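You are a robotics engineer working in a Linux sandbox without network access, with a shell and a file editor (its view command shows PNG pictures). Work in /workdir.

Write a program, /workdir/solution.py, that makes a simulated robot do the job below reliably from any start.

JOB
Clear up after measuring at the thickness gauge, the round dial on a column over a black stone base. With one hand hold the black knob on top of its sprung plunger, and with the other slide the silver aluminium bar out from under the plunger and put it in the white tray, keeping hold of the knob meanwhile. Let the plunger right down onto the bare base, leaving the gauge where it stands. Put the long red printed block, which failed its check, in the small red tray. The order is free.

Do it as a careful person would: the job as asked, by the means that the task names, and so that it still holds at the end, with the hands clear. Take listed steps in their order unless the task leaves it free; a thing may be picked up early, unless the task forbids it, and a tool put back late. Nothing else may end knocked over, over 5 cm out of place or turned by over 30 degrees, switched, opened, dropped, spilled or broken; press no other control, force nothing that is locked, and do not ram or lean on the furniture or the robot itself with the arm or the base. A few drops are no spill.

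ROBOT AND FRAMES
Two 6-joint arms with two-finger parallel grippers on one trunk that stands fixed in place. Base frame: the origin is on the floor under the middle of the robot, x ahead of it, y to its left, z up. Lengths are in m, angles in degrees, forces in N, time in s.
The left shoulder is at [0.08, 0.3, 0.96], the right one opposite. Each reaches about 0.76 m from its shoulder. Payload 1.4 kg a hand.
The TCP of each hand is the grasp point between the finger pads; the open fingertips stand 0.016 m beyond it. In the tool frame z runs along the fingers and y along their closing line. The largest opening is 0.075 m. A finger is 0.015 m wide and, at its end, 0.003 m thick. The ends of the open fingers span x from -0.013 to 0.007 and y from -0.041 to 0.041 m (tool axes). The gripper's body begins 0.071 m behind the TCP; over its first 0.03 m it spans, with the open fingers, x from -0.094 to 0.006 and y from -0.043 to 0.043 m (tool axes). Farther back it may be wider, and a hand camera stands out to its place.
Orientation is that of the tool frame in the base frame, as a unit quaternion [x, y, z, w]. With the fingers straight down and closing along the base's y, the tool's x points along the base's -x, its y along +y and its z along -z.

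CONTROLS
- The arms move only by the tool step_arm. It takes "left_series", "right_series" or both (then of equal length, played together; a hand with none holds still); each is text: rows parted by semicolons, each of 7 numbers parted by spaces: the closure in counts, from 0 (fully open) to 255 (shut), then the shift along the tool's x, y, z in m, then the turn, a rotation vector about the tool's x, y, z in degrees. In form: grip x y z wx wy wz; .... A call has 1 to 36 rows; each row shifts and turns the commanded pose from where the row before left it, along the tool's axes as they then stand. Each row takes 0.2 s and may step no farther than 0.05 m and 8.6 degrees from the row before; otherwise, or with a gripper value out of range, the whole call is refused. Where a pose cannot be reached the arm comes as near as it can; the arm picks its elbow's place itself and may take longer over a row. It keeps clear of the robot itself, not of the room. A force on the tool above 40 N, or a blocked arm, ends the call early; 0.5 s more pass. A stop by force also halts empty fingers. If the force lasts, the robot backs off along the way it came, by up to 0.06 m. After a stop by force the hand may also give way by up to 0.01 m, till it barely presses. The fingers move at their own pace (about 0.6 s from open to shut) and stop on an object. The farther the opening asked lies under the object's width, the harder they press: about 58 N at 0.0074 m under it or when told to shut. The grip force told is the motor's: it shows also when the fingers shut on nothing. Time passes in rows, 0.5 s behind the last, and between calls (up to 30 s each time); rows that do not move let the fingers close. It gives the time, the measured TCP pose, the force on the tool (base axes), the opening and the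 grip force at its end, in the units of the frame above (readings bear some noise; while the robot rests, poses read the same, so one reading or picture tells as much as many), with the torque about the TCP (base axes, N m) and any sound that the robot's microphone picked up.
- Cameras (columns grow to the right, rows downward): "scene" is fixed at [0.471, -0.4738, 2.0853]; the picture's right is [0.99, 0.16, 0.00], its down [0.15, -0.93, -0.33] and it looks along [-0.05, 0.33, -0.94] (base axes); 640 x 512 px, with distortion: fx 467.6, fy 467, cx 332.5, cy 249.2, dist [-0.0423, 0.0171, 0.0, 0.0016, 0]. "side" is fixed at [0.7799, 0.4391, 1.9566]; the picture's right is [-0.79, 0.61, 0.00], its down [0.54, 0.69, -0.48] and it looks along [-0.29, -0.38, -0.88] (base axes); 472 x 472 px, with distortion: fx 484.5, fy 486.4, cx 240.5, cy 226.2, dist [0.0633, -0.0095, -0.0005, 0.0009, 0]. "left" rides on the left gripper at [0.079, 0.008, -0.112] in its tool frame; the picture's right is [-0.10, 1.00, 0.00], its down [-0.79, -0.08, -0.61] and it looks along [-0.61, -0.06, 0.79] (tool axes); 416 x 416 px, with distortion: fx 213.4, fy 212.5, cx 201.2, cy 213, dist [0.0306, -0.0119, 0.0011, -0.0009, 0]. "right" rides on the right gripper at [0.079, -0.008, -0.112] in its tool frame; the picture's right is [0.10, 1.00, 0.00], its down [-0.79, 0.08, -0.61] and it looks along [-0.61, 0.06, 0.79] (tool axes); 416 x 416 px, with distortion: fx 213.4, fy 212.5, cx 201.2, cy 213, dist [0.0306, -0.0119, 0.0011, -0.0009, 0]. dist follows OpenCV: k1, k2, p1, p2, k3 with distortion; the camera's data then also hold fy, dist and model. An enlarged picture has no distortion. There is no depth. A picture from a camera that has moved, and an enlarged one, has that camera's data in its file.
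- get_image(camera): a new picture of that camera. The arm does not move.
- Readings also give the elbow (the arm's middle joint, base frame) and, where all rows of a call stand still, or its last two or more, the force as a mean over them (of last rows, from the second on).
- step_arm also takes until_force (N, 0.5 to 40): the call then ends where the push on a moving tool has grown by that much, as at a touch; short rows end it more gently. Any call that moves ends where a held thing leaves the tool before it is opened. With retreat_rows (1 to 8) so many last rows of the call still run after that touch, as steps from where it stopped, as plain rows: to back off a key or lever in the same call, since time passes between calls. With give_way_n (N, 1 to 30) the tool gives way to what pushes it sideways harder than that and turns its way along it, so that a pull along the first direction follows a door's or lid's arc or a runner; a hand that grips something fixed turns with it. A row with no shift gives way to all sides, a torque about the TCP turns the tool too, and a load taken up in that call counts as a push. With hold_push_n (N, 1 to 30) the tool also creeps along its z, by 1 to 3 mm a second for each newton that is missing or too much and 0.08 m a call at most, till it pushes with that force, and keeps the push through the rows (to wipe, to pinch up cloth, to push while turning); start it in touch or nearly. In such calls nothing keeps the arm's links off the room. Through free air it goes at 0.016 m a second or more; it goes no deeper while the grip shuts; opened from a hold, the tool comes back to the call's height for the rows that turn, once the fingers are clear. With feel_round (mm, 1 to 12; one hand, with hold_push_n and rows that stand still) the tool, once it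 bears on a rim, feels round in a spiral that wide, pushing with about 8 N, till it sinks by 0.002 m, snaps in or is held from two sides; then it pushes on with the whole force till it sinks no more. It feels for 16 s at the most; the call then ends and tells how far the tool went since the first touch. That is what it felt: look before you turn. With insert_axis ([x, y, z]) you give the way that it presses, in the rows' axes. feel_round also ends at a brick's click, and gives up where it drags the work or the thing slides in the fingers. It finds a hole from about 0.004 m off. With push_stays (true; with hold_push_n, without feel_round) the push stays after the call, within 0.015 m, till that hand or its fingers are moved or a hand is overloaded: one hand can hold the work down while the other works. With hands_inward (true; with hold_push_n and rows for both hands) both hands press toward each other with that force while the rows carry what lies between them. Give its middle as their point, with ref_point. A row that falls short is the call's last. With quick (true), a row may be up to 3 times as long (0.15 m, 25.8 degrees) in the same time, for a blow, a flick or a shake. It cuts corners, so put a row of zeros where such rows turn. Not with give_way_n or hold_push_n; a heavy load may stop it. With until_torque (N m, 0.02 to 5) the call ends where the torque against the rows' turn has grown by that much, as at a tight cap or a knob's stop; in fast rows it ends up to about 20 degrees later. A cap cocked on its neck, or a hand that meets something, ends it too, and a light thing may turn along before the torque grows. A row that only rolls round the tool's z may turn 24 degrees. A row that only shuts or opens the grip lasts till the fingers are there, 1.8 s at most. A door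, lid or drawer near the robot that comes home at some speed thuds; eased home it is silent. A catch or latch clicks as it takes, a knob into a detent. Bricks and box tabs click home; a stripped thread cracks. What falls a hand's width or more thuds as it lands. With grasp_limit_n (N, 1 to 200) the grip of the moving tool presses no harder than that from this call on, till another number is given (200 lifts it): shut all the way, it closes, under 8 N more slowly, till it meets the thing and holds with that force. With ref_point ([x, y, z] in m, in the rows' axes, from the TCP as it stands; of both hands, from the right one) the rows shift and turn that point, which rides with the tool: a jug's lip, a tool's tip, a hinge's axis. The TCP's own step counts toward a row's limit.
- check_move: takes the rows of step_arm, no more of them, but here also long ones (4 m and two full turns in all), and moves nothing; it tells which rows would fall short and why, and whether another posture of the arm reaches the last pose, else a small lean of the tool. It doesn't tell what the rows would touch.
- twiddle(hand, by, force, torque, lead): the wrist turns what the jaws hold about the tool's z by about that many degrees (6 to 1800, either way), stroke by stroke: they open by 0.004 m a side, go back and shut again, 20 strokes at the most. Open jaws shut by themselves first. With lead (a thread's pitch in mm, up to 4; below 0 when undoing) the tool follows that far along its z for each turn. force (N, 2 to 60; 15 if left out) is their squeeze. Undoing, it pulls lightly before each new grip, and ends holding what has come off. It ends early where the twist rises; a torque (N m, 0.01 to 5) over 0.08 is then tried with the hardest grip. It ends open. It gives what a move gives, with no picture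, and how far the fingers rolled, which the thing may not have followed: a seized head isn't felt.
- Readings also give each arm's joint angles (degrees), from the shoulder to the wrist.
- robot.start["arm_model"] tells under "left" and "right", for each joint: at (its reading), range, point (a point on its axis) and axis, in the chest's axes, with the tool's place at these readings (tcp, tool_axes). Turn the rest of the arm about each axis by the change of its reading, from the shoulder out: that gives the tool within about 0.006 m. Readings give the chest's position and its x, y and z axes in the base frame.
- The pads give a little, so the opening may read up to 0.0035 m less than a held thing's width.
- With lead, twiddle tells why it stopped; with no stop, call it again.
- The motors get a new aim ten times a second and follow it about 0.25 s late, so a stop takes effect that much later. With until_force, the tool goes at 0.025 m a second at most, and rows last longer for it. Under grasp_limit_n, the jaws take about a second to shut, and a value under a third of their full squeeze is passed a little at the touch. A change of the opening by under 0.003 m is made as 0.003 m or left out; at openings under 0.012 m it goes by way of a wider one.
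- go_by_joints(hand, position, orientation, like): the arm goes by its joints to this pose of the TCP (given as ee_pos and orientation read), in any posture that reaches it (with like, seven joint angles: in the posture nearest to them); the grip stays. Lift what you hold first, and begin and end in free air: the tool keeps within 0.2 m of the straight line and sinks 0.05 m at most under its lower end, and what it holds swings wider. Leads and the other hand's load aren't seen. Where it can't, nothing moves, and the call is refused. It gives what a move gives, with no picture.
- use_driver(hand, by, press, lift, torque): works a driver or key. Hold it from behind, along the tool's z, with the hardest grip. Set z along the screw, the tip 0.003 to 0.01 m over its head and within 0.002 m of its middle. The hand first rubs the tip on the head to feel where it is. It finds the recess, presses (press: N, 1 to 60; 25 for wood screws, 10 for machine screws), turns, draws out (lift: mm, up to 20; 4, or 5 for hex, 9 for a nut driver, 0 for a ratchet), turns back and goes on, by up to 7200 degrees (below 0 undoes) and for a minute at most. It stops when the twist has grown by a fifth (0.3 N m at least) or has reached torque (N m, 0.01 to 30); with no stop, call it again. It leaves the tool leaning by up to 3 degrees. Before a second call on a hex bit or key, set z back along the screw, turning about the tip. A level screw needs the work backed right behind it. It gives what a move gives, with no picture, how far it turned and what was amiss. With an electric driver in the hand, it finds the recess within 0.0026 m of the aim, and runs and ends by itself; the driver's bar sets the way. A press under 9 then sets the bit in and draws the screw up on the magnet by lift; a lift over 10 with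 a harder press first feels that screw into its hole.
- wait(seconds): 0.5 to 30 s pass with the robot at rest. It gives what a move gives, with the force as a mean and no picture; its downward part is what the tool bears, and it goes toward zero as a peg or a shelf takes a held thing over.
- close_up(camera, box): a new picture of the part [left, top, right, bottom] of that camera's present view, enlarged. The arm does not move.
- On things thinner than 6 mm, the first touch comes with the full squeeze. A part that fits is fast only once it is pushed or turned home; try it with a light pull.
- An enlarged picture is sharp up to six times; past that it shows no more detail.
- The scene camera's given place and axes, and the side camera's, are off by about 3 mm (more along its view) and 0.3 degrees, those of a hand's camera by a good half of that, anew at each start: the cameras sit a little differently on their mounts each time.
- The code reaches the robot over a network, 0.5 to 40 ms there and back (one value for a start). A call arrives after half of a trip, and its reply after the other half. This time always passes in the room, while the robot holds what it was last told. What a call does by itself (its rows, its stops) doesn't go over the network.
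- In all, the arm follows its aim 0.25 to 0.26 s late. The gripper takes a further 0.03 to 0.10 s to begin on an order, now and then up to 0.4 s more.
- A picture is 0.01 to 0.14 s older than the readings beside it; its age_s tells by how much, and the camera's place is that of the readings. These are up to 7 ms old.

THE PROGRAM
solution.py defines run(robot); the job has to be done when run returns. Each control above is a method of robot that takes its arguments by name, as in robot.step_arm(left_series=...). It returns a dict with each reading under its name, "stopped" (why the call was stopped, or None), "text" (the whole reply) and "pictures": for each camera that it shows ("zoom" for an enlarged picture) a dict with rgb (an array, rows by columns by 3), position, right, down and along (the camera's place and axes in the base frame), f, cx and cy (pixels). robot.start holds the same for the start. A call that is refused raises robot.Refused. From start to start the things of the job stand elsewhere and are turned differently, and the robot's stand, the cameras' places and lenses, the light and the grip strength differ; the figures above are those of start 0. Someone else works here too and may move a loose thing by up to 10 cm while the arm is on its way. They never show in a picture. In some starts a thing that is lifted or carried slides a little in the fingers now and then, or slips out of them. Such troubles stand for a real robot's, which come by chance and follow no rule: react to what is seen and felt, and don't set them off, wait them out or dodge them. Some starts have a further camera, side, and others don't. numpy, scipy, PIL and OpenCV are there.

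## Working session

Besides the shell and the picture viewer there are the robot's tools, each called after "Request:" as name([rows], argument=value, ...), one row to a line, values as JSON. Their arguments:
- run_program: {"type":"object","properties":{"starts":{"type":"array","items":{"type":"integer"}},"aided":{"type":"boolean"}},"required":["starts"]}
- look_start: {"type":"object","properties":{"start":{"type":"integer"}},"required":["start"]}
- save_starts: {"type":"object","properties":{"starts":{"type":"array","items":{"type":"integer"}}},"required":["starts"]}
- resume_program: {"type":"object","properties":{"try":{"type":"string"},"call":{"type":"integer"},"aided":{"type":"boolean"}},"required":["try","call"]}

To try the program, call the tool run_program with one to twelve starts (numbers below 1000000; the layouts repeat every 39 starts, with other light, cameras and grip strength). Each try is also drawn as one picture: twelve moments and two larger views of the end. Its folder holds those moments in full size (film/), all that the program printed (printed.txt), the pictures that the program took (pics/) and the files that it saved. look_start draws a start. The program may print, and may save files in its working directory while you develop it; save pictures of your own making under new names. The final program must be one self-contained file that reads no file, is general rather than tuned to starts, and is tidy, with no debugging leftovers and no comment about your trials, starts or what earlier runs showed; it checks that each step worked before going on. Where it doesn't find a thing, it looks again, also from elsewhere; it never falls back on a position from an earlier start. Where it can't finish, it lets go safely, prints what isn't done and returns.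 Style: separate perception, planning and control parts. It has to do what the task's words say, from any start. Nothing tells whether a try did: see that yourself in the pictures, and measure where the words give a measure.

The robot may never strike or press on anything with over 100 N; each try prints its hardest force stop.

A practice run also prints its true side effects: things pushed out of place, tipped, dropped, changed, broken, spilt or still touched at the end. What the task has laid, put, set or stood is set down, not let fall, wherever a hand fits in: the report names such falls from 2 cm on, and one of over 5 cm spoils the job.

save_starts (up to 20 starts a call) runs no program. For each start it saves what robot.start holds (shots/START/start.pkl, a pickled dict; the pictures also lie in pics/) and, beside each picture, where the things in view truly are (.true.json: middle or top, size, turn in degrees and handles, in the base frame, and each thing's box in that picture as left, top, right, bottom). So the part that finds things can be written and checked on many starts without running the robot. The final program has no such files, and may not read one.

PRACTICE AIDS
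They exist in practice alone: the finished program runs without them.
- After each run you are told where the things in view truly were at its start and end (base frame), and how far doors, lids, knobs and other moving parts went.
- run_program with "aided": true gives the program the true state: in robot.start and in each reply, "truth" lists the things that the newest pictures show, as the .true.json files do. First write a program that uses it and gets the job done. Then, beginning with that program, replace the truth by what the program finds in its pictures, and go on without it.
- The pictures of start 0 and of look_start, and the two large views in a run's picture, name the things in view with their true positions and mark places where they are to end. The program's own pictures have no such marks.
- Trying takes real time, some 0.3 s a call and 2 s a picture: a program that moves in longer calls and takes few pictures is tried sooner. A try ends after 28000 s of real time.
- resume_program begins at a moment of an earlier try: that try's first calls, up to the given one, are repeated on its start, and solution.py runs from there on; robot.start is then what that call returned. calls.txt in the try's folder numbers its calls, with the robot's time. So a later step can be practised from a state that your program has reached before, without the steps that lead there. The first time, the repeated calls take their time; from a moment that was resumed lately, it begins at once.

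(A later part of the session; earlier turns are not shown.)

```bash
cd /workdir/runs; cat 039_start748/log.txt | cut -c1-170 | grep -v "settle\|creep\|   open\|   plan\|align\|depart\|recover" | awk '!/examine/ || $0 ~ / 0\.[4-9][0-9] \[/' | sed -n 1,190p
```

```text
   5.5 locate r gauge
   5.5 park r 
   8.6 park l 
   9.5 park r 
  11.9 park l 
  14.2 park r 
  17.4 park l 
  20.5 scout r gauge
  23.4   examine#1 right gauge 0.58 [ 0.509 -0.356  0.975] 3 [0.49 0.54 0.7 ]
  23.4   examine#5 right gauge 0.75 [ 0.545 -0.361  0.975] 2 [0.7  0.47 0.88]
  23.4 view r gauge
  29.0   mount right 0.84 [ 1.2  1.2 -1. ]
  29.0   look#7 r gauge 1 [0.65] [254] corr [5.9 7.6 8.8] [ 1.9 -3.3 -0.5] own [-0.7  0.2 -0.3]
  29.0 put l block,red tray
  29.0 trace l block
  29.0 locate l block
  29.0 park l 
  31.2 park r 
  33.1 park l 
  35.5 park r 
  37.8 park l 
  41.0 park r 
  44.1 scout l block
  47.5   examine#9 left block 0.41 [ 0.757 -0.043  0.872] -89 [0.54]
  58.2   examine#32 left block 0.40 [ 0.585 -0.684  0.872] 26 [0.41]
  58.2   examine#36 left block 0.53 [ 0.661 -0.574  0.872] -56 [0.4]
  58.2   examine#41 left block 0.40 [ 0.624 -0.5    0.88 ] -64 [0.47]
  58.2   examine#43 left block 0.40 [ 0.556 -0.655  0.88 ] -75 [0.5]
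  58.2   examine#44 left block 0.41 [ 0.542 -0.599  0.88 ] -74 [0.54]
  58.2   examine#47 left block 0.47 [ 0.547 -0.579  0.88 ] -75 [0.6]
  58.2 view l block
  58.2 SETBACK the left arm does not reach that far
  71.0 park l 
  75.3 scout r block
  78.6   examine#61 right block 0.91 [ 0.685 -0.58   0.872] -53 [0.36]
  78.6 view r block
  88.8   look#62 r block 1 [0.88] [293] corr [ 1.3  5.7 -1.1] [1.1 0.5 0.5] own [-0.4 -0.4  0.1]
  88.8 pick l block,red tray
  88.8 locate l red tray
  88.8 park l 
  91.1 park r 
  98.1 park l 
 100.5 park r 
 102.8 park l 
 106.0 park r 
 109.2 scout l red tray
 112.6   examine#65 left red tray 0.47 [ 0.781 -0.04   0.873] 8 [0.47]
 120.8   examine#71 left red tray 0.40 [ 0.832 -0.153  0.873] 87 [0.4]
 120.8   examine#73 left red tray 0.46 [ 0.818 -0.162  0.873] -78 [0.46]
 120.8   examine#75 left red tray 0.48 [ 0.816 -0.155  0.873] -84 [0.48]
 120.8   examine#76 left red tray 0.40 [ 0.821 -0.165  0.873] -60 [0.4]
 131.9 park l 
 135.8 scout r red tray
 162.2   examine#99 right red tray 0.82 [ 0.613 -0.698  0.873] 18 [0.82]
 162.2 view r red tray
 166.6   look#101 r red tray 1 [0.86] [185] corr [ 8.  18.5  0.6] [ 0.7 -0.5  2. ] own [-1.2 -4.1  0.4]
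 166.6 SETBACK the block or the red tray is out of reach
 166.6 stand_down l 
 166.6 SETBACK the block is out of reach
 166.6 put r block,red tray
 166.6 trace r block
 166.6 locate r block
 166.6 pick r block,red tray
 166.6 locate r red tray
 166.6 SETBACK the block or the red tray is out of reach
 166.6 stand_down r 
 166.6 move_tray r red tray
 174.7 view r red tray
 176.9   look#102 r red tray 1 [0.8] [332] corr [ 5.9  9.5 -6.2] [ 0.2  1.3 -1. ] own [-0.4 -0.7  1. ]
 176.9 reach_down r red tray
 180.8   look#103 r red tray 1 [0.81] [355] corr [ 4.2 -0.6 -0.9] [-0.2 -0.2 -0.4] own [-0.6  0.2  0.4]
 182.1   look#104 r red tray 1 [0.79] [377] corr [ 2.7  2.4 -0.9] [ 0.2 -0.  -0.3] own [-0.5 -0.3  0.4]
 183.3   look#105 r red tray 1 [0.77] [375] corr [-0.6  0.2 -1.4] [ 0.1 -0.  -0.1] own [ 0.3 -0.1  0.2]
 183.3 descend r 
 188.4 take r red tray
 191.4    grip r (20,) 2.0 18.1
 198.0 rise_from r red tray
 201.4   look#106 r red tray 1 [0.72] [290] corr [-0.8 -0.9  0.6] [-0.2  0.  -0.1] own [ 0.7 -0.   0.1]
 201.4 park r 
 208.1 put r block,red tray
 208.1 trace r block
 208.1 locate r block
 208.1 pick r block,red tray
 208.1 locate r red tray
 210.2 view r block
 214.2   look#108 r block 1 [0.82] [270] corr [-3.7 -7.9  5.9] [-0.3  0.3 -1. ] own [ 1.1  2.3 -0.2]
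 214.2 reach_down r block
 217.8   look#109 r block 1 [0.9] [314] corr [ 2.2  0.1 -1.3] [-0.1 -0.2 -0.3] own [-0.2 -0.   0.2]
 222.6   look#110 r block 1 [0.81] [343] corr [ 1.3  1.4 -1.2] [-0.   0.2  0. ] own [-0.3 -0.2  0.1]
 223.8   look#111 r block 1 [0.8] [361] corr [0.2 0.5 0.2] [0. 0. 0.] own [-0.1 -0.2  0. ]
 223.8 descend r 
 227.9 take r block
 230.2    grip r (40,) 39.2 34.9
 232.1 lay r red tray
 232.1 carry_over r red tray
 237.0    load 0.79/83 [3.  0.  1.2] 0.3
 237.0   look#112 r red tray 1 [0.85] [214] corr [ 0.5  4.4 -2.6] [ 0.6 -0.4  0.5] own [ 0.  -0.4  0. ]
 239.2    load 0.93/104 [ 1.3  0.1 -0.2] 0.2
 239.2   look#113 r red tray 1 [0.86] [242] corr [ 1.6 -0.1  0.1] [-0.2 -0.   0.1] own [-0.2  0.  -0.1]
 243.3    load 0.88/110 [ 0.2 -0.1  0.1] 0.2
 243.3   look#114 r red tray 1 [0.84] [248] corr [-0.6 -0.4 -0.9] [ 0.   0.1 -0. ] own [ 0.2  0.2 -0.1]
 244.5    load 0.87/113 [ 0.1 -0.1 -0.1] 0.1
 244.5   look#115 r red tray 1 [0.85] [252] corr [-0.8 -1.1  0.1] [-0.  -0.1 -0.1] own [ 0.5  0.4 -0.1]
 245.8    load 0.91/113 [-0.1 -0.1  0.2] 0.1
 245.8   look#116 r red tray 1 [0.84] [252] corr [-0.2  0.1 -0.2] [ 0.  0. -0.] own [ 0.1 -0.   0. ]
 245.8 descend r 
 252.1 let_go r 
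 253.0 rise_from r red tray
 256.0   look#117 r red tray 1 [0.76] [184] corr [1.2 0.6 0.1] [-0.1  0.   0.1] own [-0.9 -0.1 -0.2]
 256.0   round#118 0.021 False 0.79/38 [ 0.575 -0.721  0.876] tilt 0
 256.0 trace r block
 256.0 inspect r block
 261.2   look#119 r red tray 1 [0.81] [258] corr [-2.1 -0.2  2.6] [-0.2 -0.3  0.1] own [ 0.5 -0.1 -0.6]
 261.2   round#120 0.021 True 0.94/160 [ 0.575 -0.717  0.876] tilt 1
 261.2 stand_down l 
 261.2 stand_down r 
 261.2 park l 
 265.5 locate l white tray
 265.5 park l 
 267.6 park r 
 276.3 park l 
 278.6 park r 
 281.0 park l 
 284.2 park r 
 287.4 scout l white tray
 290.8   examine#122 left white tray 0.40 [0.783 0.555 0.88 ] 89 [0.4]
 290.8   examine#126 left white tray 0.48 [0.798 0.56  0.88 ] -86 [0.48]
 290.8   examine#127 left white tray 0.43 [0.814 0.59  0.88 ] -2 [0.43]
 295.9   examine#128 left white tray 0.80 [ 0.665 -0.209  0.88 ] -92 [0.8]
 295.9 view l white tray
 300.1   mount left 0.89 [-1.1  0.9 -0.2]
 300.1   look#130 l white tray 1 [0.7] [338] corr [ 3.6 -1.   7.5] [ 0.9 -3.5  1. ] own [-0.1 -0.4 -0. ]
 300.1 locate r gauge
 300.1 spheres_at_knob r 
 300.1 choose_grip r 
 300.1 move_tray r white tray
 331.1 view r white tray
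 336.9   look#132 r white tray 1 [0.75] [290] corr [-1.2 -8.6  5.4] [-0.7 -0.1 -1. ] own [0.8 2.6 0. ]
 336.9 SETBACK the white tray is out of reach
 340.3 park l 
 347.1 locate l white tray
 347.1 locate r gauge
 347.1 spheres_at_knob r 
 347.1 choose_grip r 
 347.1 move_tray r white tray
 378.0 view r white tray
 379.6   look#133 r white tray 1 [0.65] [405] corr [ 0.1  0.9 -0.4] [0.6 0.1 0.3] own [-0.   0.1 -0.2]
 379.6 reach_down r white tray
 384.4   look#134 r white tray 1 [0.78] [384] corr [ 0.6  1.  -2.1] [-0.3 -0.1  0.1] own [-0.1 -0.2 -0.1]
 386.6   look#135 r white tray 1 [0.81] [382] corr [0.3 0.3 0.1] [ 0.  -0.1  0. ] own [-0.  -0.1 -0. ]
 386.6 descend r 
 390.5 take r white tray
 393.5    grip r (20,) 2.5 20.4
 416.2 rise_from r white tray
 419.4   look#136 r white tray 1 [0.7] [363] corr [-0.   0.2  1.8] [ 0.  -0.1  0.1] own [ 0.1  0.  -0.1]
 419.4 park r 
 425.7 hold_knob r 
 425.7 choose_grip r 
 427.0 view r gauge,plunger,bar
 429.0   look#137 r gauge,plunger,bar 3 [0.65 0.43 0.85] [255  96 229] corr [ -3.6 -14.1  -0.4] [-0.5 -0.3 -1.8] own [ 0.5  0.   1.3 -0.2  0.7  2.  -1.4]
 431.5   look#138 r gauge,plunger 2 [0.78 0.75] [173  88] corr [-2.6 -2.   0.7] [ 0.6 -0.3 -0.4] own [ 0.4  0.4  0.3 -0.3]
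 433.9   look#139 r gauge,plunger 2 [0.8  0.68] [202 119] corr [-0.1 -0.7 -0.4] [ 0.4 -0.2 -0. ] own [ 0.2  0.1  0.2 -0.1]
 435.1   look#140 r gauge,plunger 2 [0.81 0.63] [201 121] corr [-1.   0.4  0.4] [ 0.  -0.1  0.1] own [-0.4  0.3 -0.1 -0. ]
 440.1    grip r (20,) 21.2 17.3
 440.1 trace l bar
 440.1 reach_for_bar l 
 441.9 view l gauge,bar,plunger
 447.3   look#141 l gauge,bar,plunger 2 [0.67 0.78 0.33] [492 167  59] corr [ 4.1 10.7 -0.6] [ 0.6 -0.4 -0.2] own [ 0.2  0.7 -0.1 -0.3 -0.1 -0.8  0.6]
 451.4 close_in l 
 451.4   look#142 l gauge,bar,plunger 2 [0.7  0.74 0.35] [470 165  54] corr [-0.4  0.7  0.8] [-0.1  0.2 -0.4] own [ 0.2  0.7  0.1 -0.   0.1 -0.1  0.2]
 458.7   look#143 l gauge,bar,plunger 2 [0.55 0.77 0.18] [435 130  42] corr [-1.2  2.9 -1.1] [ 0.4  0.1 -0.5] own [-0.1 -0.6 -0.7  0.   0.2 -0.3  0.2]
 466.5   look#144 l gauge,bar,plunger 2 [0.57 0.72 0.21] [439 140  42] corr [-0.2  0.7 -0.9] [ 0.2  0.  -0. ] own [ 0.1 -0.3  0.   0.   0.1 -0.2  0. ]
 466.5 move_plunger r 
 470.6 slide_bar_out l 
 470.6 take_end l 
 478.1 take l bar
 480.8    grip l (40,) 19.3 35.3
 480.8    load 0.12/13 0.00/0 [0. 0. 0.] 0.0
 480.8   look#145 l gauge,plunger 1 [0.54 0.38] [367  26] corr [-0.8  0.5 -0.9] [-0.   0.1 -0.1] own [-0.   0.6 -0.8  0.4]
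 489.1 let_go l 
 490.2 close_in l 
 490.2   look#146 l gauge,bar,plunger 2 [0.58 0.79 0.22] [396 135  32] corr [ 0.7 -1.   0.7] [-0.3  0.1  0. ] own [-1.1  0.4  0.3  0.1 -0.2  0.2 -0.1]
 498.3   look#147 l gauge,bar,plunger 2 [0.56 0.73 0.37] [437  66  44] corr [-1.2  0.9 -0.3] [-0.8 -0.5 -0.3] own [ 0.4  0.  -0.1  0.   0.2 -0.3  0.2]
 498.3 take_end l 
 498.3 take l bar
 500.6    grip l (40,) 19.3 35.1
 500.6    load 0.69/39 0.68/36 [-0.  -0.   0.2] 0.2
 500.6   look#148 l gauge,plunger 1 [0.63 0.14] [407  21] corr [-0.3  0.3  0.4] [-0.2  0.1 -0.1] own [ 0.   0.3 -0.4  0.3]
 510.3 SETBACK a move ended early (stopped in row 8 (left hand): the held thing left the tool; the commanded pose is now the measured one)
 511.4 trace l bar
```

View /workdir/runs/039_start748/film.png

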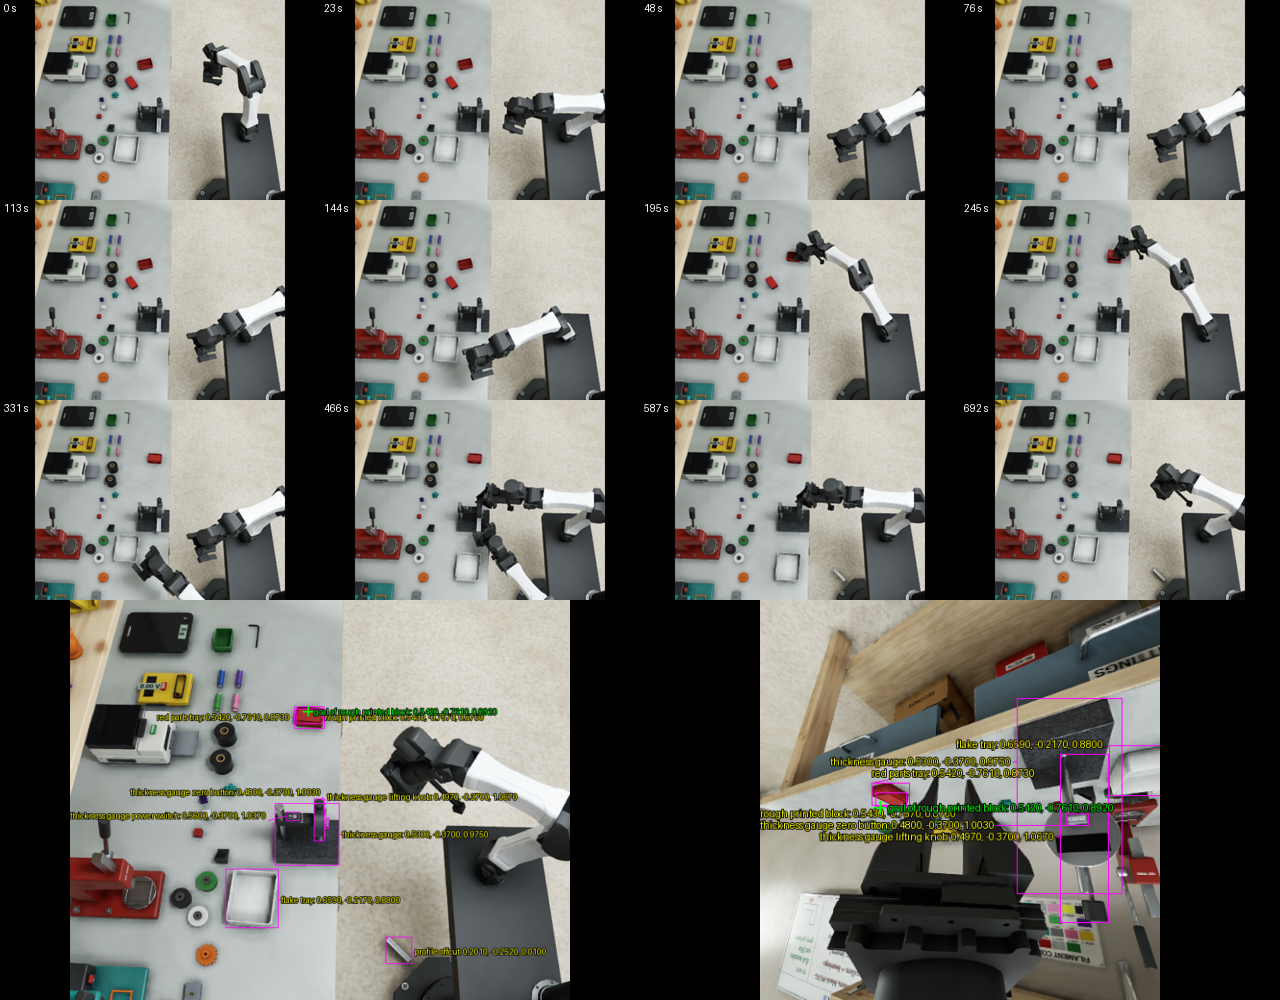

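```bash
cd /workdir/dev; wc -l src/*.py; cat src/60_job.py
```

```text
   381 src/10_geometry.py
   144 src/15_arm.py
   236 src/20_picture.py
   135 src/25_search.py
   318 src/30_eyes.py
   185 src/40_paths.py
   431 src/45_plans.py
   179 src/50_control.py
   680 src/60_job.py
  2689 total
# ======================================================================================
# Control: the skills
# ======================================================================================

FIRM_GRIP, LIGHT_GRIP = 40, 20     # N


class Worker:
    """What one hand can do with the help of the eyes."""

    def __init__(self, hand, eyes):
        self.hand, self.eyes = hand, eyes
        self.mate = None           # the worker of the other hand
        self.width = None          # of what it holds
        self.knob = None           # while it holds the knob: its pose with the plunger right down
        self.baffled = False       # whether its last look found nothing

    # ---- getting about

    def space(self, *ignored):
        return Space(self.eyes.others(*ignored), self.eyes.bench, self.eyes.rig.other(self.hand).spheres())

    def travel(self, q):
        """Goes to a posture clear of everything; with a load, as low as it can."""
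        hand = self.hand
        if joint_room(q) < 0:
            raise Setback(f"the {hand.side} arm does not reach that far")
        way = (hand.arm, hand.joints, q, hand.shape(), self.space())
        if hand.load:
            hand.move(low_path(*way) or find_path(*way, 0.012) or any_path(*way), CARRY)
            self.check_load()
        else:
            hand.move(any_path(*way), TRAVEL)

    def withdraw(self):
        hand, space = self.hand, self.space()
        if space.clearance(hand.arm, hand.joints, hand.shape()) < (0.008 if hand.load else 0.02):
            hand.move(way_out(hand.arm, hand.joints, hand.shape(), space), SLOW)

    def depart(self, shift):
        """Glides away from a place by a shift or, if the arm cannot, by some other way out."""
        hand = self.hand
        path = straight_path(hand.arm, hand.joints, shifted(hand.pose, shift))
        hand.move(path or way_out(hand.arm, hand.joints, hand.shape(), self.space()), SLOW)

    def park(self, swing=-30):
        self.withdraw()
        self.travel(at_rest(swing))

    # ---- looking

    def locate(self, kind):
        """Finds a thing from above; if need be with the arms out of the way, or with the hands'
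        own cameras."""
        if self.eyes.confirm(kind):
            return
        if self.hand.load:
            self.eyes.rig.wait(1.5)
            if self.eyes.find(kind):
                return
            self.stop_over(None)
        crew = [worker for worker in (self, self.mate) if worker.knob is None and not worker.hand.load]
        for swing in (0, -40, 25):
            for worker in crew:
                worker.park(swing)
            if self.eyes.find(kind):
                return
        if not any(worker.scout(kind) for worker in crew):
            raise Setback(f"the {kind.name} is not to be seen")

    def scout(self, kind):
        """Whether the hand's camera finds a thing from one of its lookouts, and again from close by."""
        hand, eyes = self.hand, self.eyes
        hand.open()
        for q in lookouts(hand.arm, self.space(kind)):
            with contextlib.suppress(Setback):
                self.travel(q)
                if eyes.search(kind, hand.side):
                    point = eyes[kind].middle
                    return bool(self.view(point, hand.arm.heading_to(point), 55, kind, spread=0.008))
            eyes.doubt(kind)
        self.park()
        return False

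    def inspect(self, kind):
        """Looks from close by for a thing that may have fallen, or been knocked aside."""
        eyes, point = self.eyes, self.eyes[kind].middle
        near = [other for other in eyes.others(PLUNGER, BLOCK, BAR) if other.distance(point[None])[0] < 0.06]
        self.hand.open()
        self.travel(viewpoint(self.hand.arm, point, self.hand.arm.heading_to(point), 75, self.space()))
        for other in near:
            eyes.look(self.hand, other, spread=0.003)
        return eyes.look_round(self.hand, kind, 0.021, SURE) or eyes.look_round(self.hand, kind, 0.054, SURE)

    def trace(self, kind):
        """Finds the block or the bar, which may lie on or in another thing, or lean against it."""
        eyes = self.eyes
        if eyes.knows(kind) and not eyes.trusts(kind) and self.inspect(kind):
            return
        if not (eyes.trusts(kind) and eyes.bearers(kind)):
            self.locate(kind)
            if eyes.bearers(kind) and not self.inspect(kind):
                raise Setback(f"the {kind.name} is not to be made out")

    def look(self, *kinds, spread=0.002):
        """Gives those of the things that the hand's camera finds; the first has to be among them.
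        If one look after another fails, it is the calibration that has been led astray."""
        seen = self.eyes.look(self.hand, *kinds, spread=spread)
        if not seen:
            if self.baffled:
                self.hand.calibration.unlearn()
            self.eyes.rig.wait(2)
            seen = self.eyes.look(self.hand, *kinds, spread=spread + 0.003)
        self.baffled = not seen
        if not seen:
            self.eyes.doubt(kinds[0])
            raise Setback(f"the {kinds[0].name} is not where it was")
        return seen

    def view(self, point, heading, pitch, *kinds, spread=0.003):
        """Looks at things from a distance."""
        self.travel(viewpoint(self.hand.arm, point, heading, pitch, self.space()))
        return self.look(*kinds, spread=spread)

    def align(self, wanted, tolerances, *kinds):
        """Looks and corrects until the hand is seen to be at the pose that wanted() gives."""
        hand = self.hand
        for _ in range(6):
            goal = wanted()
            weights = strictness(goal, *tolerances)
            if max(np.divide(apart(hand.pose, goal), (CREEP, 3))) > 1:
                hand.creep(goal, weights, 0)
            hand.settle(goal, 1.3 * weights)
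            self.look(*kinds, spread=0.001)
            if hand.miss(wanted(), weights) <= 1:
                return
        if hand.miss(wanted(), weights) > 2:
            raise Setback(f"the {hand.side} hand does not line up with the {kinds[0].name}")

    def descend(self, corners, tolerances, near_enough):
        """Creeps down through some poses. Where the hand stays above its way, it ends over the
        last pose if it is near enough to that, and else goes back up."""
        hand, corners, sag = self.hand, [self.hand.pose, *corners], self.hand.sag
        stops = [between(a, b, share) for a, b in zip(corners, corners[1:])
                 for share in np.linspace(0, 1, max(round(apart(a, b)[0] / CREEP), 1) + 1)[1:]]
        end = stops[-1]
        for stop in stops:
            hand.creep(stop, strictness(stop, *tolerances, 0.003), 1)
            if hand.pose[2, 3] > stop[2, 3] + 0.005:
                hand.relax(sag)
                if hand.pose[2, 3] > end[2, 3] + near_enough:
                    hand.glide(corners[0])
                    raise Setback(f"something is in the way of the {hand.side} hand")
                end = shifted(end, (hand.pose[2, 3] - end[2, 3]) * Z)
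                break
        hand.settle(end, strictness(end, *tolerances, 0.003), 1)

    # ---- picking and placing

    def take(self, kind, grasp, force=FIRM_GRIP):
        hand = self.hand
        hand.shut(force)
        if not hand.grips(grasp.width):
            self.eyes.doubt(kind)
            raise Setback(f"the {kind.name} is not squarely between the fingers")
        hand.load, self.width = gripped(self.eyes[kind], hand.pose, grasp), grasp.width
        self.eyes.forget(kind)

    def check_load(self):
        if not self.hand.grips(self.width):
            raise Setback(f"the {self.hand.load.name} has slipped out of the fingers")

    def fallen(self):
        """The load as it comes to lie if it leaves the fingers now."""
        held = self.hand.held
        return held.resting() if len(held.walls) else next(resting_places(held, self.eyes.others(held), 0))

    def let_go(self, room):
        self.check_load()
        self.eyes.keep(self.fallen())
        self.hand.open(self.width + room)

    def reach_down(self, grasp, *scene):
        """Brings the open fingers down round the last of these things, which lies in the first."""
        hand, eyes, kind = self.hand, self.eyes, scene[-1]
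        above = GRIP_DEPTH + HOVER + max(BENCH + brim(scene[0]) - apply(eyes[kind].pose, eyes[kind].size * Z)[2], 0)
        across = np.clip((grasp.opening - grasp.width) / 6, 0.0008, 0.002)

        def over(height):
            T = eyes[kind].pose @ grasp.tool
            return shifted(T, height * (Z - T[2, 1] * T[:3, 1]))

        hand.open(grasp.opening)
        self.travel(hand.arm.joints(over(above + HOVER / 2)))
        self.look(*scene)
        self.align(lambda: over(above), (0.003, across, 0.003), *scene)
        self.descend([over(0)], (0.003, 1.5 * across), 0.006)

    def pick(self, kind, tray):
        """Takes a lying thing, in a way that serves for the tray."""
        hand, eyes = self.hand, self.eyes

        def choose(near=None):
            grasp = choose_grasp(hand.arm, eyes[kind], eyes[tray], self.space(kind), near)
            if grasp is None:
                raise OutOfReach(f"the {kind.name} or the {tray.name} is out of reach")
            return grasp

        scene = eyes.bearers(kind) + [kind]
        if scene[0].name != tray.name:
            self.locate(tray)
        first = choose()
        hand.open()
        if kind not in self.view(eyes[kind].middle, *heading_and_pitch(eyes[kind].pose @ first.tool), *scene):
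            eyes.doubt(kind)
            raise Setback(f"the {kind.name} is not where it was")
        if scene[0].name != tray.name and not eyes.confirm(tray):
            raise Setback(f"the {tray.name} is not where it was")
        grasp = choose(near=eyes[kind].pose @ first.tool)
        self.reach_down(grasp, *scene)
        self.take(kind, grasp)
        if scene[0].name == GAUGE.name:
            self.withdraw()
        else:
            self.depart((brim(scene[0]) + 0.008) * Z)

    def carry_over(self, tray, T):
        """Brings the load over a tray; if that has gone, the hand goes back to clear the view."""
        hand, start = self.hand, self.hand.pose
        self.travel(hand.arm.joints(T))
        try:
            self.look(tray, spread=0.003)
        except Setback:
            self.travel(hand.arm.joints(shifted(start, max(T[2, 3] - start[2, 3], 0) * Z)))
            raise

    def lay(self, tray):
        """Lays the load in a tray; False if it is not held in a way that serves for that."""
        hand, eyes, kind = self.hand, self.eyes, self.hand.load

        def plan(near=None):
            berth, cost = placement(hand.arm, hand.load, self.width, eyes[tray], self.space(), near)
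            return berth if cost < (AWKWARD if near is None else 2 * AWKWARD) else None

        def tool(load_pose, height=0.0):
            return shifted(eyes[tray].pose @ load_pose @ inverse(hand.load.pose), height * Z)

        berth = plan()
        if berth:
            self.carry_over(tray, tool(berth.entry, 1.6 * HOVER))
            berth = plan(near=tool(berth.release))
        if berth is None:
            return False
        self.align(lambda: tool(berth.entry, HOVER), (*berth.tolerance, 0.003), tray)
        self.check_load()
        self.descend([tool(berth.entry), tool(berth.release)], 1.3 * np.array(berth.tolerance), 0.01)
        self.let_go(EASE_OFF if berth.snug else LET_GO)
        eyes.doubt(kind)
        self.rise_from(tray)
        return True

    def rise_from(self, tray):
        hand = self.hand
        hand.creep(shifted(hand.pose, 0.012 * Z), strictness(hand.pose, 0.003, 0.002, 0.005), 0)
        clear = BENCH + tray.size[2] + 0.025
        for _ in range(3):
            self.depart((clear - hand.pose[2, 3]) * Z)
            if hand.pose[2, 3] > clear - 0.01:
                return

    def stop_over(self, tray):
        """Sets the load down on the bench; given a tray, so that it can be taken anew for that."""
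        hand = self.hand
        T, _ = stopover(hand.arm, hand.load, tray and self.eyes[tray], self.space(), hand.held.middle)
        if T is None:
            raise OutOfReach(f"there is no good place for the {hand.load.name}")
        self.travel(hand.arm.joints(shifted(T, 0.025 * Z)))
        hand.creep(shifted(T, -0.003 * Z), strictness(T, 0.004, 0.004, 0.003), 1)
        self.let_go(0.02)
        self.withdraw()

    def put(self, kind, tray):
        """One go at getting a thing into a tray, from wherever it is now."""
        hand, eyes, stopovers = self.hand, self.eyes, 0
        for _ in range(4):
            if hand.load:
                self.locate(tray)
            if not hand.load:
                self.trace(kind)
                if eyes.knows(tray) and lies_in(eyes[kind], eyes[tray]):
                    return
                self.pick(kind, tray)
            if self.lay(tray):
                self.look(tray, spread=0.003)
                if eyes.look_round(hand, kind, 0.021, CERTAIN) and lies_in(eyes[kind], eyes[tray]):
                    return
                eyes.doubt(kind)
            elif stopovers < 2:
                self.stop_over(tray)
                stopovers += 1
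            else:
                raise OutOfReach(f"the {tray.name} is too far off")
        raise Setback(f"the {kind.name} does not lie in the {tray.name}")

    def lift_tray_to(self, T):
        """Carries the tray, level, to over a pose of the tool."""
        hand, arm = self.hand, self.hand.arm
        ends = [arm.joints(shifted(end, TRAY_LIFT * Z)) for end in (hand.pose, T)]
        path = level_path(arm, *ends, hand.shape(), self.space())
        hand.move(path and [hand.joints, *path], CARRY)
        self.check_load()

    def move_tray(self, tray, offset):
        """Pinches a wall of a tray and slides it to a pose, given in the frame of its home; round
        what is in the way, it is carried."""
        hand, eyes = self.hand, self.eyes

        def goal():
            return eyes.homes.get(tray.name, eyes[tray].pose) @ offset

        def choose():
            grasp, _ = wall_grasp(hand.arm, eyes[tray], goal(), self.space(tray))
            if grasp is None:
                raise Setback(f"the {tray.name} is out of reach")
            return grasp

        heading, pitch = heading_and_pitch(eyes[tray].pose @ choose().tool)
        hand.open()
        self.withdraw()
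        self.view(eyes[tray].middle, heading, pitch, tray)
        grasp = choose()
        self.reach_down(grasp, tray)
        stood = eyes[tray]
        contents = [thing for thing in eyes.others(tray) if is_over(thing, stood)]
        eyes.homes.setdefault(tray.name, stood.pose)
        place = eyes.homes[tray.name] @ offset
< truncated lines 348-352 >
...fted(place @ inverse(hand.held.pose) @ hand.pose, 0.001 * Z)
            if lifted:
                self.lift_tray_to(T)
            hand.creep(T, strictness(T, 0.003, 0.003, 0.002), 3)
        finally:
            eyes.keep(self.fallen())
            eyes.keep(*(thing.at(eyes[tray].pose @ inverse(stood.pose) @ thing.pose) for thing in contents))
            hand.open(WALL_GAP - 0.008)
        self.rise_from(tray)
        self.look(tray, spread=0.004)
        if max(np.divide(apart(eyes[tray].pose, place), (0.015, 10))) > 1:
            raise Setback(f"the {tray.name} has not come along")

    # ---- the knob

    def choose_grip(self):
        grip, _ = knob_grasp(self.hand.arm, self.eyes[PLUNGER], self.space(PLUNGER))
        if grip is None:
            raise Setback("the knob is out of reach")
        return grip

    def spheres_at_knob(self):
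        return self.hand.arm.spheres(self.hand.arm.joints(self.choose_grip()), hand_spheres(KNOB_WIDTH))

    def hold_knob(self):
        hand, eyes, grip = self.hand, self.eyes, self.choose_grip()

        def knob(back=0.0):
            T, _ = knob_pose(hand.arm, eyes[PLUNGER], grip[:3, :3])
            if T is None:
                raise Setback("the knob is out of reach")
            return shifted(T, -back * T[:3, 2])

        hand.open()
        self.withdraw()
        self.view(eyes[GAUGE].middle + 0.02 * Z, heading_and_pitch(grip)[0], 42, *eyes.gauge_parts())
        self.travel(hand.arm.joints(knob(0.045)))
        self.look(GAUGE, PLUNGER)
        hand.glide(knob())
        self.look(GAUGE, PLUNGER)
        self.align(knob, (0.003, 0.001, 0.002), GAUGE, PLUNGER)
        if apply(inverse(hand.pose) @ eyes[PLUNGER].pose, KNOB_HEIGHT * Z)[2] > KNOB_REACH:
            raise Setback("the fingertips do not get round the knob")
        hand.shut(LIGHT_GRIP)
        if not hand.grips(KNOB_WIDTH):
            raise Setback("the knob is not between the fingers")
        self.knob = shifted(hand.pose, (BENCH + STONE - eyes[PLUNGER].pose[2, 3]) * Z)

    def move_plunger(self, height):
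        """Moves the plunger's foot toward a height over the base; gives the height that it got to."""
        hand, goal = self.hand, shifted(self.knob, height * Z)
        self.check_knob()
        hand.creep(goal, strictness(goal, 0.002, 0.0015, 0.002), 3)
        self.check_knob()
        reached = hand.pose[2, 3] - self.knob[2, 3]
        self.eyes.keep(plunger_on(self.eyes[GAUGE].pose, reached))
        return reached

    def check_knob(self):
        if not self.hand.grips(KNOB_WIDTH):
            raise Setback("the knob has slipped out of the fingers")

    def plunger_rest(self):
        """The height over the base of what lies under the plunger."""
        under = apply(self.eyes[GAUGE].pose, [(PLUNGER_X, 0, STONE + 0.01)])
        return BAR.size[2] if self.eyes.knows(BAR) and self.eyes[BAR].distance(under)[0] < 0.003 else 0.0

    def lower_plunger(self):
        """Lowers the plunger until it bears on what is under it, lets go, and gives the height
        that it is then seen at."""
        rest = self.plunger_rest()
        for beyond in (0.005, 0.01):
            if self.move_plunger(rest - beyond) > rest - beyond + 0.0025:
                break
        self.leave_knob()
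        self.look(GAUGE, PLUNGER, spread=0.003)
        return self.eyes[PLUNGER].pose[2, 3] - BENCH - STONE

    def leave_knob(self):
        self.hand.open()
        self.knob = None
        self.eyes.keep(plunger_on(self.eyes[GAUGE].pose, self.plunger_rest()))
        self.depart(-0.05 * self.hand.pose[:3, 2])

    # ---- the bar on the gauge

    def choose_end(self):
        grasp, _ = end_grasp(self.hand.arm, self.eyes[BAR], self.eyes[GAUGE], self.space(BAR))
        if grasp is None:
            raise Setback("the bar is out of reach")
        return grasp

    def reach_for_bar(self):
        """Brings the open fingers round the end of the bar; gives the grasp."""
        hand, eyes = self.hand, self.eyes
        T = eyes[BAR].pose @ self.choose_end().tool
        hand.open()
        self.view(T[:3, 3], *heading_and_pitch(T), GAUGE, BAR, PLUNGER)
        grasp = self.choose_end()
        hand.open(grasp.opening)
        self.travel(hand.arm.joints(shifted(backed(eyes[BAR].pose @ grasp.tool, 0.035), 0.008 * Z)))
        return self.close_in()

    def close_in(self):
        hand, eyes = self.hand, self.eyes
        self.look(GAUGE, BAR, PLUNGER)
        grasp = self.choose_end()
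        if grasp.opening > hand.opening + 0.003:
            hand.open(grasp.opening)
        self.align(lambda: eyes[BAR].pose @ grasp.tool, (0.002, 0.0015, 0.002), GAUGE, BAR, PLUNGER)
        return grasp

    def take_end(self, grasp):
        """Turns the bar into line with the open fingers, takes it and sees how it sits in them."""
        hand, eyes = self.hand, self.eyes
        T, bar = swept(hand.arm, eyes[BAR], hand.pose)
        if bar is not eyes[BAR]:
            eyes.keep(bar)
            hand.creep(T, strictness(T, 0.002, 0.003, 0.002), 2)
        self.take(BAR, grasp)
        eyes.look(hand, GAUGE, PLUNGER)

    def slide_bar_out(self, grasp):
        """Draws the bar as far as the base bears it, takes it anew nearer to its middle and draws
        it clear of the plunger."""
        hand, eyes = self.hand, self.eyes
        self.take_end(grasp)
        shift = last_rest(hand.held, eyes[GAUGE], np.cross(Z, hand.pose[:3, 1]))
        if shift is not None:
            hand.creep(shifted(hand.pose, shift + 0.002 * Z), strictness(hand.pose, 0.003, 0.002, 0.002), 2)
            self.let_go(0.02)
            self.take_end(self.close_in())
        start, back = hand.pose, np.cross(Z, hand.pose[:3, 1])
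        way = max(((eyes[PLUNGER].middle - hand.held.corners()) @ back).max(), 0) + 0.016
        hand.creep(shifted(start, way * back + 0.004 * Z), strictness(start, 0.003, 0.002, 0.002), 0)
        self.depart(0.024 * back + 0.012 * Z)

    # ---- after a setback

    def recover(self):
        """Opens fingers that have lost what they held, and gets clear of things."""
        hand = self.hand
        if self.knob is not None:
            if not hand.grips(KNOB_WIDTH):
                self.leave_knob()
            return
        if hand.closure == 255 and not (hand.load and hand.grips(self.width)):
            if hand.load:
                self.eyes.keep(self.fallen())
                self.eyes.doubt(hand.load)
            hand.open(hand.opening + 0.025)
        self.withdraw()

    def stand_down(self):
        """Gently gives up whatever the hand still holds."""
        if self.knob is not None:
            self.lower_plunger()
        elif self.hand.load:
            self.stop_over(None)


# ======================================================================================
# The job
# ======================================================================================

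class Job:
    def __init__(self, robot):
        self.rig = Rig(robot)
        self.eyes = Eyes(self.rig)
        self.workers = left, right = [Worker(hand, self.eyes) for hand in self.rig.hands.values()]
        left.mate, right.mate = right, left

    def persist(self, step, *arguments, tries=5):
        """Carries out a step, anew after whatever cuts it short. Gives the last reason if all tries fail."""
        for _ in range(tries):
            try:
                step(*arguments)
                return None
            except Exception as setback:
                reason = setback
            for worker in self.workers:
                with contextlib.suppress(Setback):
                    worker.recover()
        return reason

    def nearest(self, *kinds):
        """The worker that has the shortest reach to all of these things."""
        places = [self.eyes[kind].middle for kind in kinds if self.eyes.knows(kind)]
        return min(self.workers, key=lambda worker: max(
            (np.linalg.norm(place - worker.hand.arm.root) for place in places), default=0))

    def survey(self):
        """Draws the arms back and finds the gauge, and with it the bench; notes the other things."""
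        for hand in self.rig.hands.values():
            hand.move([hand.joints, at_rest(hand.joints[0])], TRAVEL)
        self.workers[-1].locate(GAUGE)
        self.eyes.bench = self.eyes[GAUGE].pose @ pose(place=-GAUGE.size[0] / 2 * X)
        for kind in (RED_TRAY, BLOCK, WHITE_TRAY):
            self.eyes.find(kind)

    def mover(self, tray, goal):
        """The free worker for which it is easiest to move a tray to a pose, and the cost."""
        free = [worker for worker in self.workers if worker.knob is None]
        return cheapest([(0, worker) for worker in free],
                        lambda worker: wall_grasp(worker.hand.arm, self.eyes[tray], goal, worker.space(tray))[1])

    def bring(self, tray, goal):
        worker, _ = self.mover(tray, goal)
        if worker is None:
            raise Setback(f"the {tray.name} is out of reach")
        worker.move_tray(tray, inverse(self.eyes.homes.get(tray.name, self.eyes[tray].pose)) @ goal)
        worker.park()

    def fetch(self, tray, arm, loads, space, hindrance=lambda tray: 0):
        """Has a tray brought to where an arm can lay one of the loads in it."""
        home = self.eyes.homes.get(tray.name, self.eyes[tray].pose)
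        for places in (near_places, far_places):
            options = serving(places, arm, self.eyes[tray], home, loads, space)
            goal, _ = cheapest(options, lambda T: hindrance(tray.at(T)) + self.mover(tray, T)[1] / 4, 1.5)
            if goal is not None:
                return self.bring(tray, goal)
        raise Setback(f"the {tray.name} cannot be brought within reach")

    def stow(self, worker, kind, tray):
        """One go at getting a thing into its tray, which is brought nearer if it has to be."""
        try:
            worker.put(kind, tray)
        except OutOfReach:
            worker.stand_down()
            loads = sorted(grasps(worker.hand.arm, self.eyes[kind], worker.space(kind)), key=lambda way: way[0])
            if not loads:
                raise Setback(f"the {kind.name} is out of reach") from None
            self.fetch(tray, worker.hand.arm, loads[:24], worker.space(tray))
            worker.put(kind, tray)

    def clear_block(self):
        busy = [worker for worker in self.workers if worker.hand.load]
        self.stow(busy[0] if busy else self.nearest(BLOCK, RED_TRAY), BLOCK, RED_TRAY)

    def ready_tray(self, holder, puller):
        """Sees to it that the bar, as it comes off the gauge, can be laid in the white tray, past
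        the arm that holds the knob."""
        arm, eyes = puller.hand.arm, self.eyes
        tray, rest = eyes[WHITE_TRAY], Space(eyes.others(BAR, WHITE_TRAY), eyes.bench, holder.spheres_at_knob())

        def drawing(tray):
            return extraction(arm, eyes[BAR], eyes[GAUGE], rest.including(tray))

        cost, grasp, load = drawing(tray)
        farther = tray.at(shifted(tray.pose, 0.012 * turn(Z, arm.heading_to(tray.middle))[:, 0]))
        if grasp and placement(arm, load, grasp.width, farther, rest.including(farther))[1] > HANDY:
            self.fetch(WHITE_TRAY, arm, [(0, grasp, load)], rest, lambda tray: drawing(tray)[0] - cost)

    def put_back(self, tray):
        """Brings a tray back to where it stood, unless it is near enough to that."""
        home = self.eyes.homes.get(tray.name)
        if home is not None and not in_place(self.eyes[tray].pose, home):
            for worker in self.workers:
                worker.park()
            worker = self.nearest(tray)
            worker.locate(tray)
            options = home_places(worker.hand.arm, self.eyes[tray], home, worker.space(tray))
            goal, _ = cheapest(options, lambda T: self.mover(tray, T)[1], 1.5)
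            self.bring(tray, home if goal is None else goal)

    def cast(self):
        """Who holds the knob, and who takes the bar."""
        def cost(pair):
            holder, puller = pair
            return (knob_grasp(holder.hand.arm, self.eyes[PLUNGER], holder.space(PLUNGER))[1]
                    + AWKWARD * (puller is not self.nearest(WHITE_TRAY))
                    + end_grasp(puller.hand.arm, self.eyes[BAR], self.eyes[GAUGE], puller.space(BAR))[1])

        pair, _ = cheapest([(0, pair) for pair in itertools.permutations(self.workers)], cost)
        if pair is None:
            raise Setback("the hands cannot reach both the knob and the bar")
        return pair

    def clear_gauge(self, holder, puller):
        """One go at getting the bar into its tray while the knob is held."""
        eyes = self.eyes
        if holder.knob is None:
            if not puller.hand.load:
                puller.park()
            puller.locate(WHITE_TRAY)
            if holder.plunger_rest():
                holder.locate(GAUGE)
                self.ready_tray(holder, puller)
            holder.hold_knob()
        if not puller.hand.load:
            puller.trace(BAR)
        if BAR in eyes.gauge_parts():
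            grasp = puller.reach_for_bar()
            if holder.move_plunger(BAR.size[2] + KNOB_LIFT) < BAR.size[2] + KNOB_LIFT / 3:
                raise Setback("the plunger does not come up")
            puller.slide_bar_out(grasp)
        self.stow(puller, BAR, WHITE_TRAY)

    def finish_gauge(self, holder):
        if holder.knob is None:
            holder.hold_knob()
        if holder.lower_plunger() > 0.005:
            raise Setback("the plunger is not down on the base")

    def report(self, what, setback):
        if setback:
            print(f"Not done: {what}, because {setback}.")
        return not setback

    def release_all(self):
        for worker in sorted(self.workers, key=lambda worker: worker.knob is not None):
            self.report(f"freeing the {worker.hand.side} hand", self.persist(worker.stand_down))

    def work(self):
        if not self.report("anything", self.persist(self.survey, tries=2)):
            return
        self.report("putting the block in the red tray", self.persist(self.clear_block, tries=10))
        self.release_all()
        try:
            holder, puller = self.cast()
        except Setback as setback:
            self.report("clearing the gauge", setback)
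            return
        if self.report("putting the bar in the white tray", self.persist(self.clear_gauge, holder, puller, tries=10)):
            self.persist(puller.park)
            self.report("lowering the plunger", self.persist(self.finish_gauge, holder, tries=2))

    def run(self):
        try:
            self.work()
        finally:
            self.release_all()
            for tray in (WHITE_TRAY, RED_TRAY):
                self.report(f"putting the {tray.name} back", self.persist(self.put_back, tray, tries=3))
            for worker in self.workers:
                self.report(f"drawing back the {worker.hand.side} arm", self.persist(worker.park))


def run(robot):
    Job(robot).run()
```

```bash
cd /workdir; ls runs | tail -20; awk '$1+0>=470 || 1' runs/039_start748/log.txt | tail -90 | cut -c1-260
```

```text
036_start814
036_start815
036_start816
036_start817
036_start818
037_start819
037_start820
037_start821
037_start822
037_start823
037_start824
037_start825
037_start826
037_start827
037_start828
038_start823
038_start824
039_start743
039_start748
039_start824
 602.5   examine#219 left bar 0.30 [0.665 0.723 0.87 ] 1 [0.3]
 602.5   examine#220 left bar 0.30 [0.734 0.723 0.87 ] 1 [0.3]
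 602.5   examine#221 left bar 0.29 [0.634 0.723 0.87 ] 1 [0.29]
 602.5 park l 
 609.1 SETBACK the bar is not to be seen
 609.1 recover l 
 609.1 recover r 
 609.1 trace l bar
 609.1 inspect l bar
 610.1    open l [] 75.0 0.0
 610.1 SETBACK the left arm does not reach that far
 610.1 recover l 
 610.1 recover r 
 610.1 trace l bar
 610.1 inspect l bar
 611.0    open l [] 75.0 0.0
 611.0 SETBACK the left arm does not reach that far
 611.0 recover l 
 611.0 recover r 
 611.0 trace l bar
 611.0 inspect l bar
 612.0    open l [] 75.0 0.1
 612.0 SETBACK the left arm does not reach that far
 612.0 recover l 
 612.0 recover r 
 612.0 trace l bar
 612.0 inspect l bar
 612.9    open l [] 75.0 0.0
 612.9 SETBACK the left arm does not reach that far
 612.9 recover l 
 612.9 recover r 
 612.9 trace l bar
 612.9 inspect l bar
 613.9    open l [] 75.0 0.1
 613.9 SETBACK the left arm does not reach that far
 613.9 recover l 
 613.9 recover r 
 613.9 trace l bar
 613.9 inspect l bar
 614.8    open l [] 75.0 0.0
 614.8 SETBACK the left arm does not reach that far
 614.8 recover l 
 614.8 recover r 
 614.8 trace l bar
 614.8 inspect l bar
 615.8    open l [] 75.0 0.1
 615.8 SETBACK the left arm does not reach that far
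 615.8 recover l 
 615.8 recover r 
Not done: putting the bar in the white tray, because the left arm does not reach that far.
 615.8 stand_down l 
 615.8 stand_down r 
 615.8 lower_plunger r 
 615.8 move_plunger r 
 623.1    settle r 3 [-0.2  0.1 -6.8] -> [-0.5  0.5 -6.2] 3.1
 623.1    creep r 8 len 30 off [0.1 0.3 0.5 0.2 0.3 0.8 0.7 0.7] F [1.1, -0.7, 4.6]
 623.1 leave_knob r 
 624.5    open r [] 75.0 0.1
 624.5 depart r 
 626.8   look#222 r gauge,plunger 2 [0.62 0.63] [185  73] corr [ 0.4 -0.5  1. ] [-0.3 -0.1  0.1] own [-0.  -0.2  0.2 -0.6]
 626.8 park l 
 628.0 park r 
 630.7 locate r white tray
 630.7 move_tray r white tray
 633.4    open r [] 75.0 0.0
 633.4 view r white tray
 637.9   look#223 r white tray 1 [0.62] [399] corr [-1.1 11.4 -2.3] [0.2 1.3 1.9] own [-0.6 -1.2 -0.4]
 637.9 reach_down r white tray
 642.5    open r ['28.0'] 27.0 0.1
 644.3   look#224 r white tray 1 [0.75] [385] corr [-0.5  2.   1.2] [-0.5  0.   0. ] own [ 0.1 -0.5  0.2]
 644.3 align r white tray
 646.4    creep r 2 len 10 off [0.9 0.3] F [5.0, 2.1, 0.2]
 646.4   look#225 r white tray 1 [0.7] [374] corr [-0.4  0.1 -0.1] [0.  0.1 0.1] own [ 0.1 -0.  -0.1]
 646.4 descend r 
 647.6    creep r 1 len 6 off [0.2] F [1.4, 1.5, 3.3]
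 648.5    creep r 1 len 7 off [0.4] F [0.7, -0.3, 2.3]
 649.4    creep r 1 len 4 off [1.] F [4.9, 2.3, 2.2]
 650.4    creep r 1 len 5 off [1.6] F [3.6, 2.1, 1.4]
 650.4 take r white tray
 653.2    grip r (20,) 2.2 18.4
 674.7    creep r 23 len 139 off [0.4 0.7 0.5 0.8 0.2 0.4 0.5 0.8 0.8 0.8 1.1 1.  0.4 0.8 1.4 1.4 1.  0.7 1.1 1.2 1.  1.2 1.3] F [-7.5, 0.8, 0.7]
 675.8    open r ['20.0'] 20.2 0.0
 675.8 rise_from r white tray
 677.6    creep r 2 len 12 off [2.5 0.5] F [1.1, -0.3, 0.5]
 677.6 depart r 
 679.0   look#226 r white tray 1 [0.75] [338] corr [-0.9 -0.7 -2.4] [ 0.3  0.4 -0. ] own [-0.1  0.3 -0.1]
 679.0 park r 
 689.8 park l 
 690.7 park r 
real 2368 s, cpu 274
```

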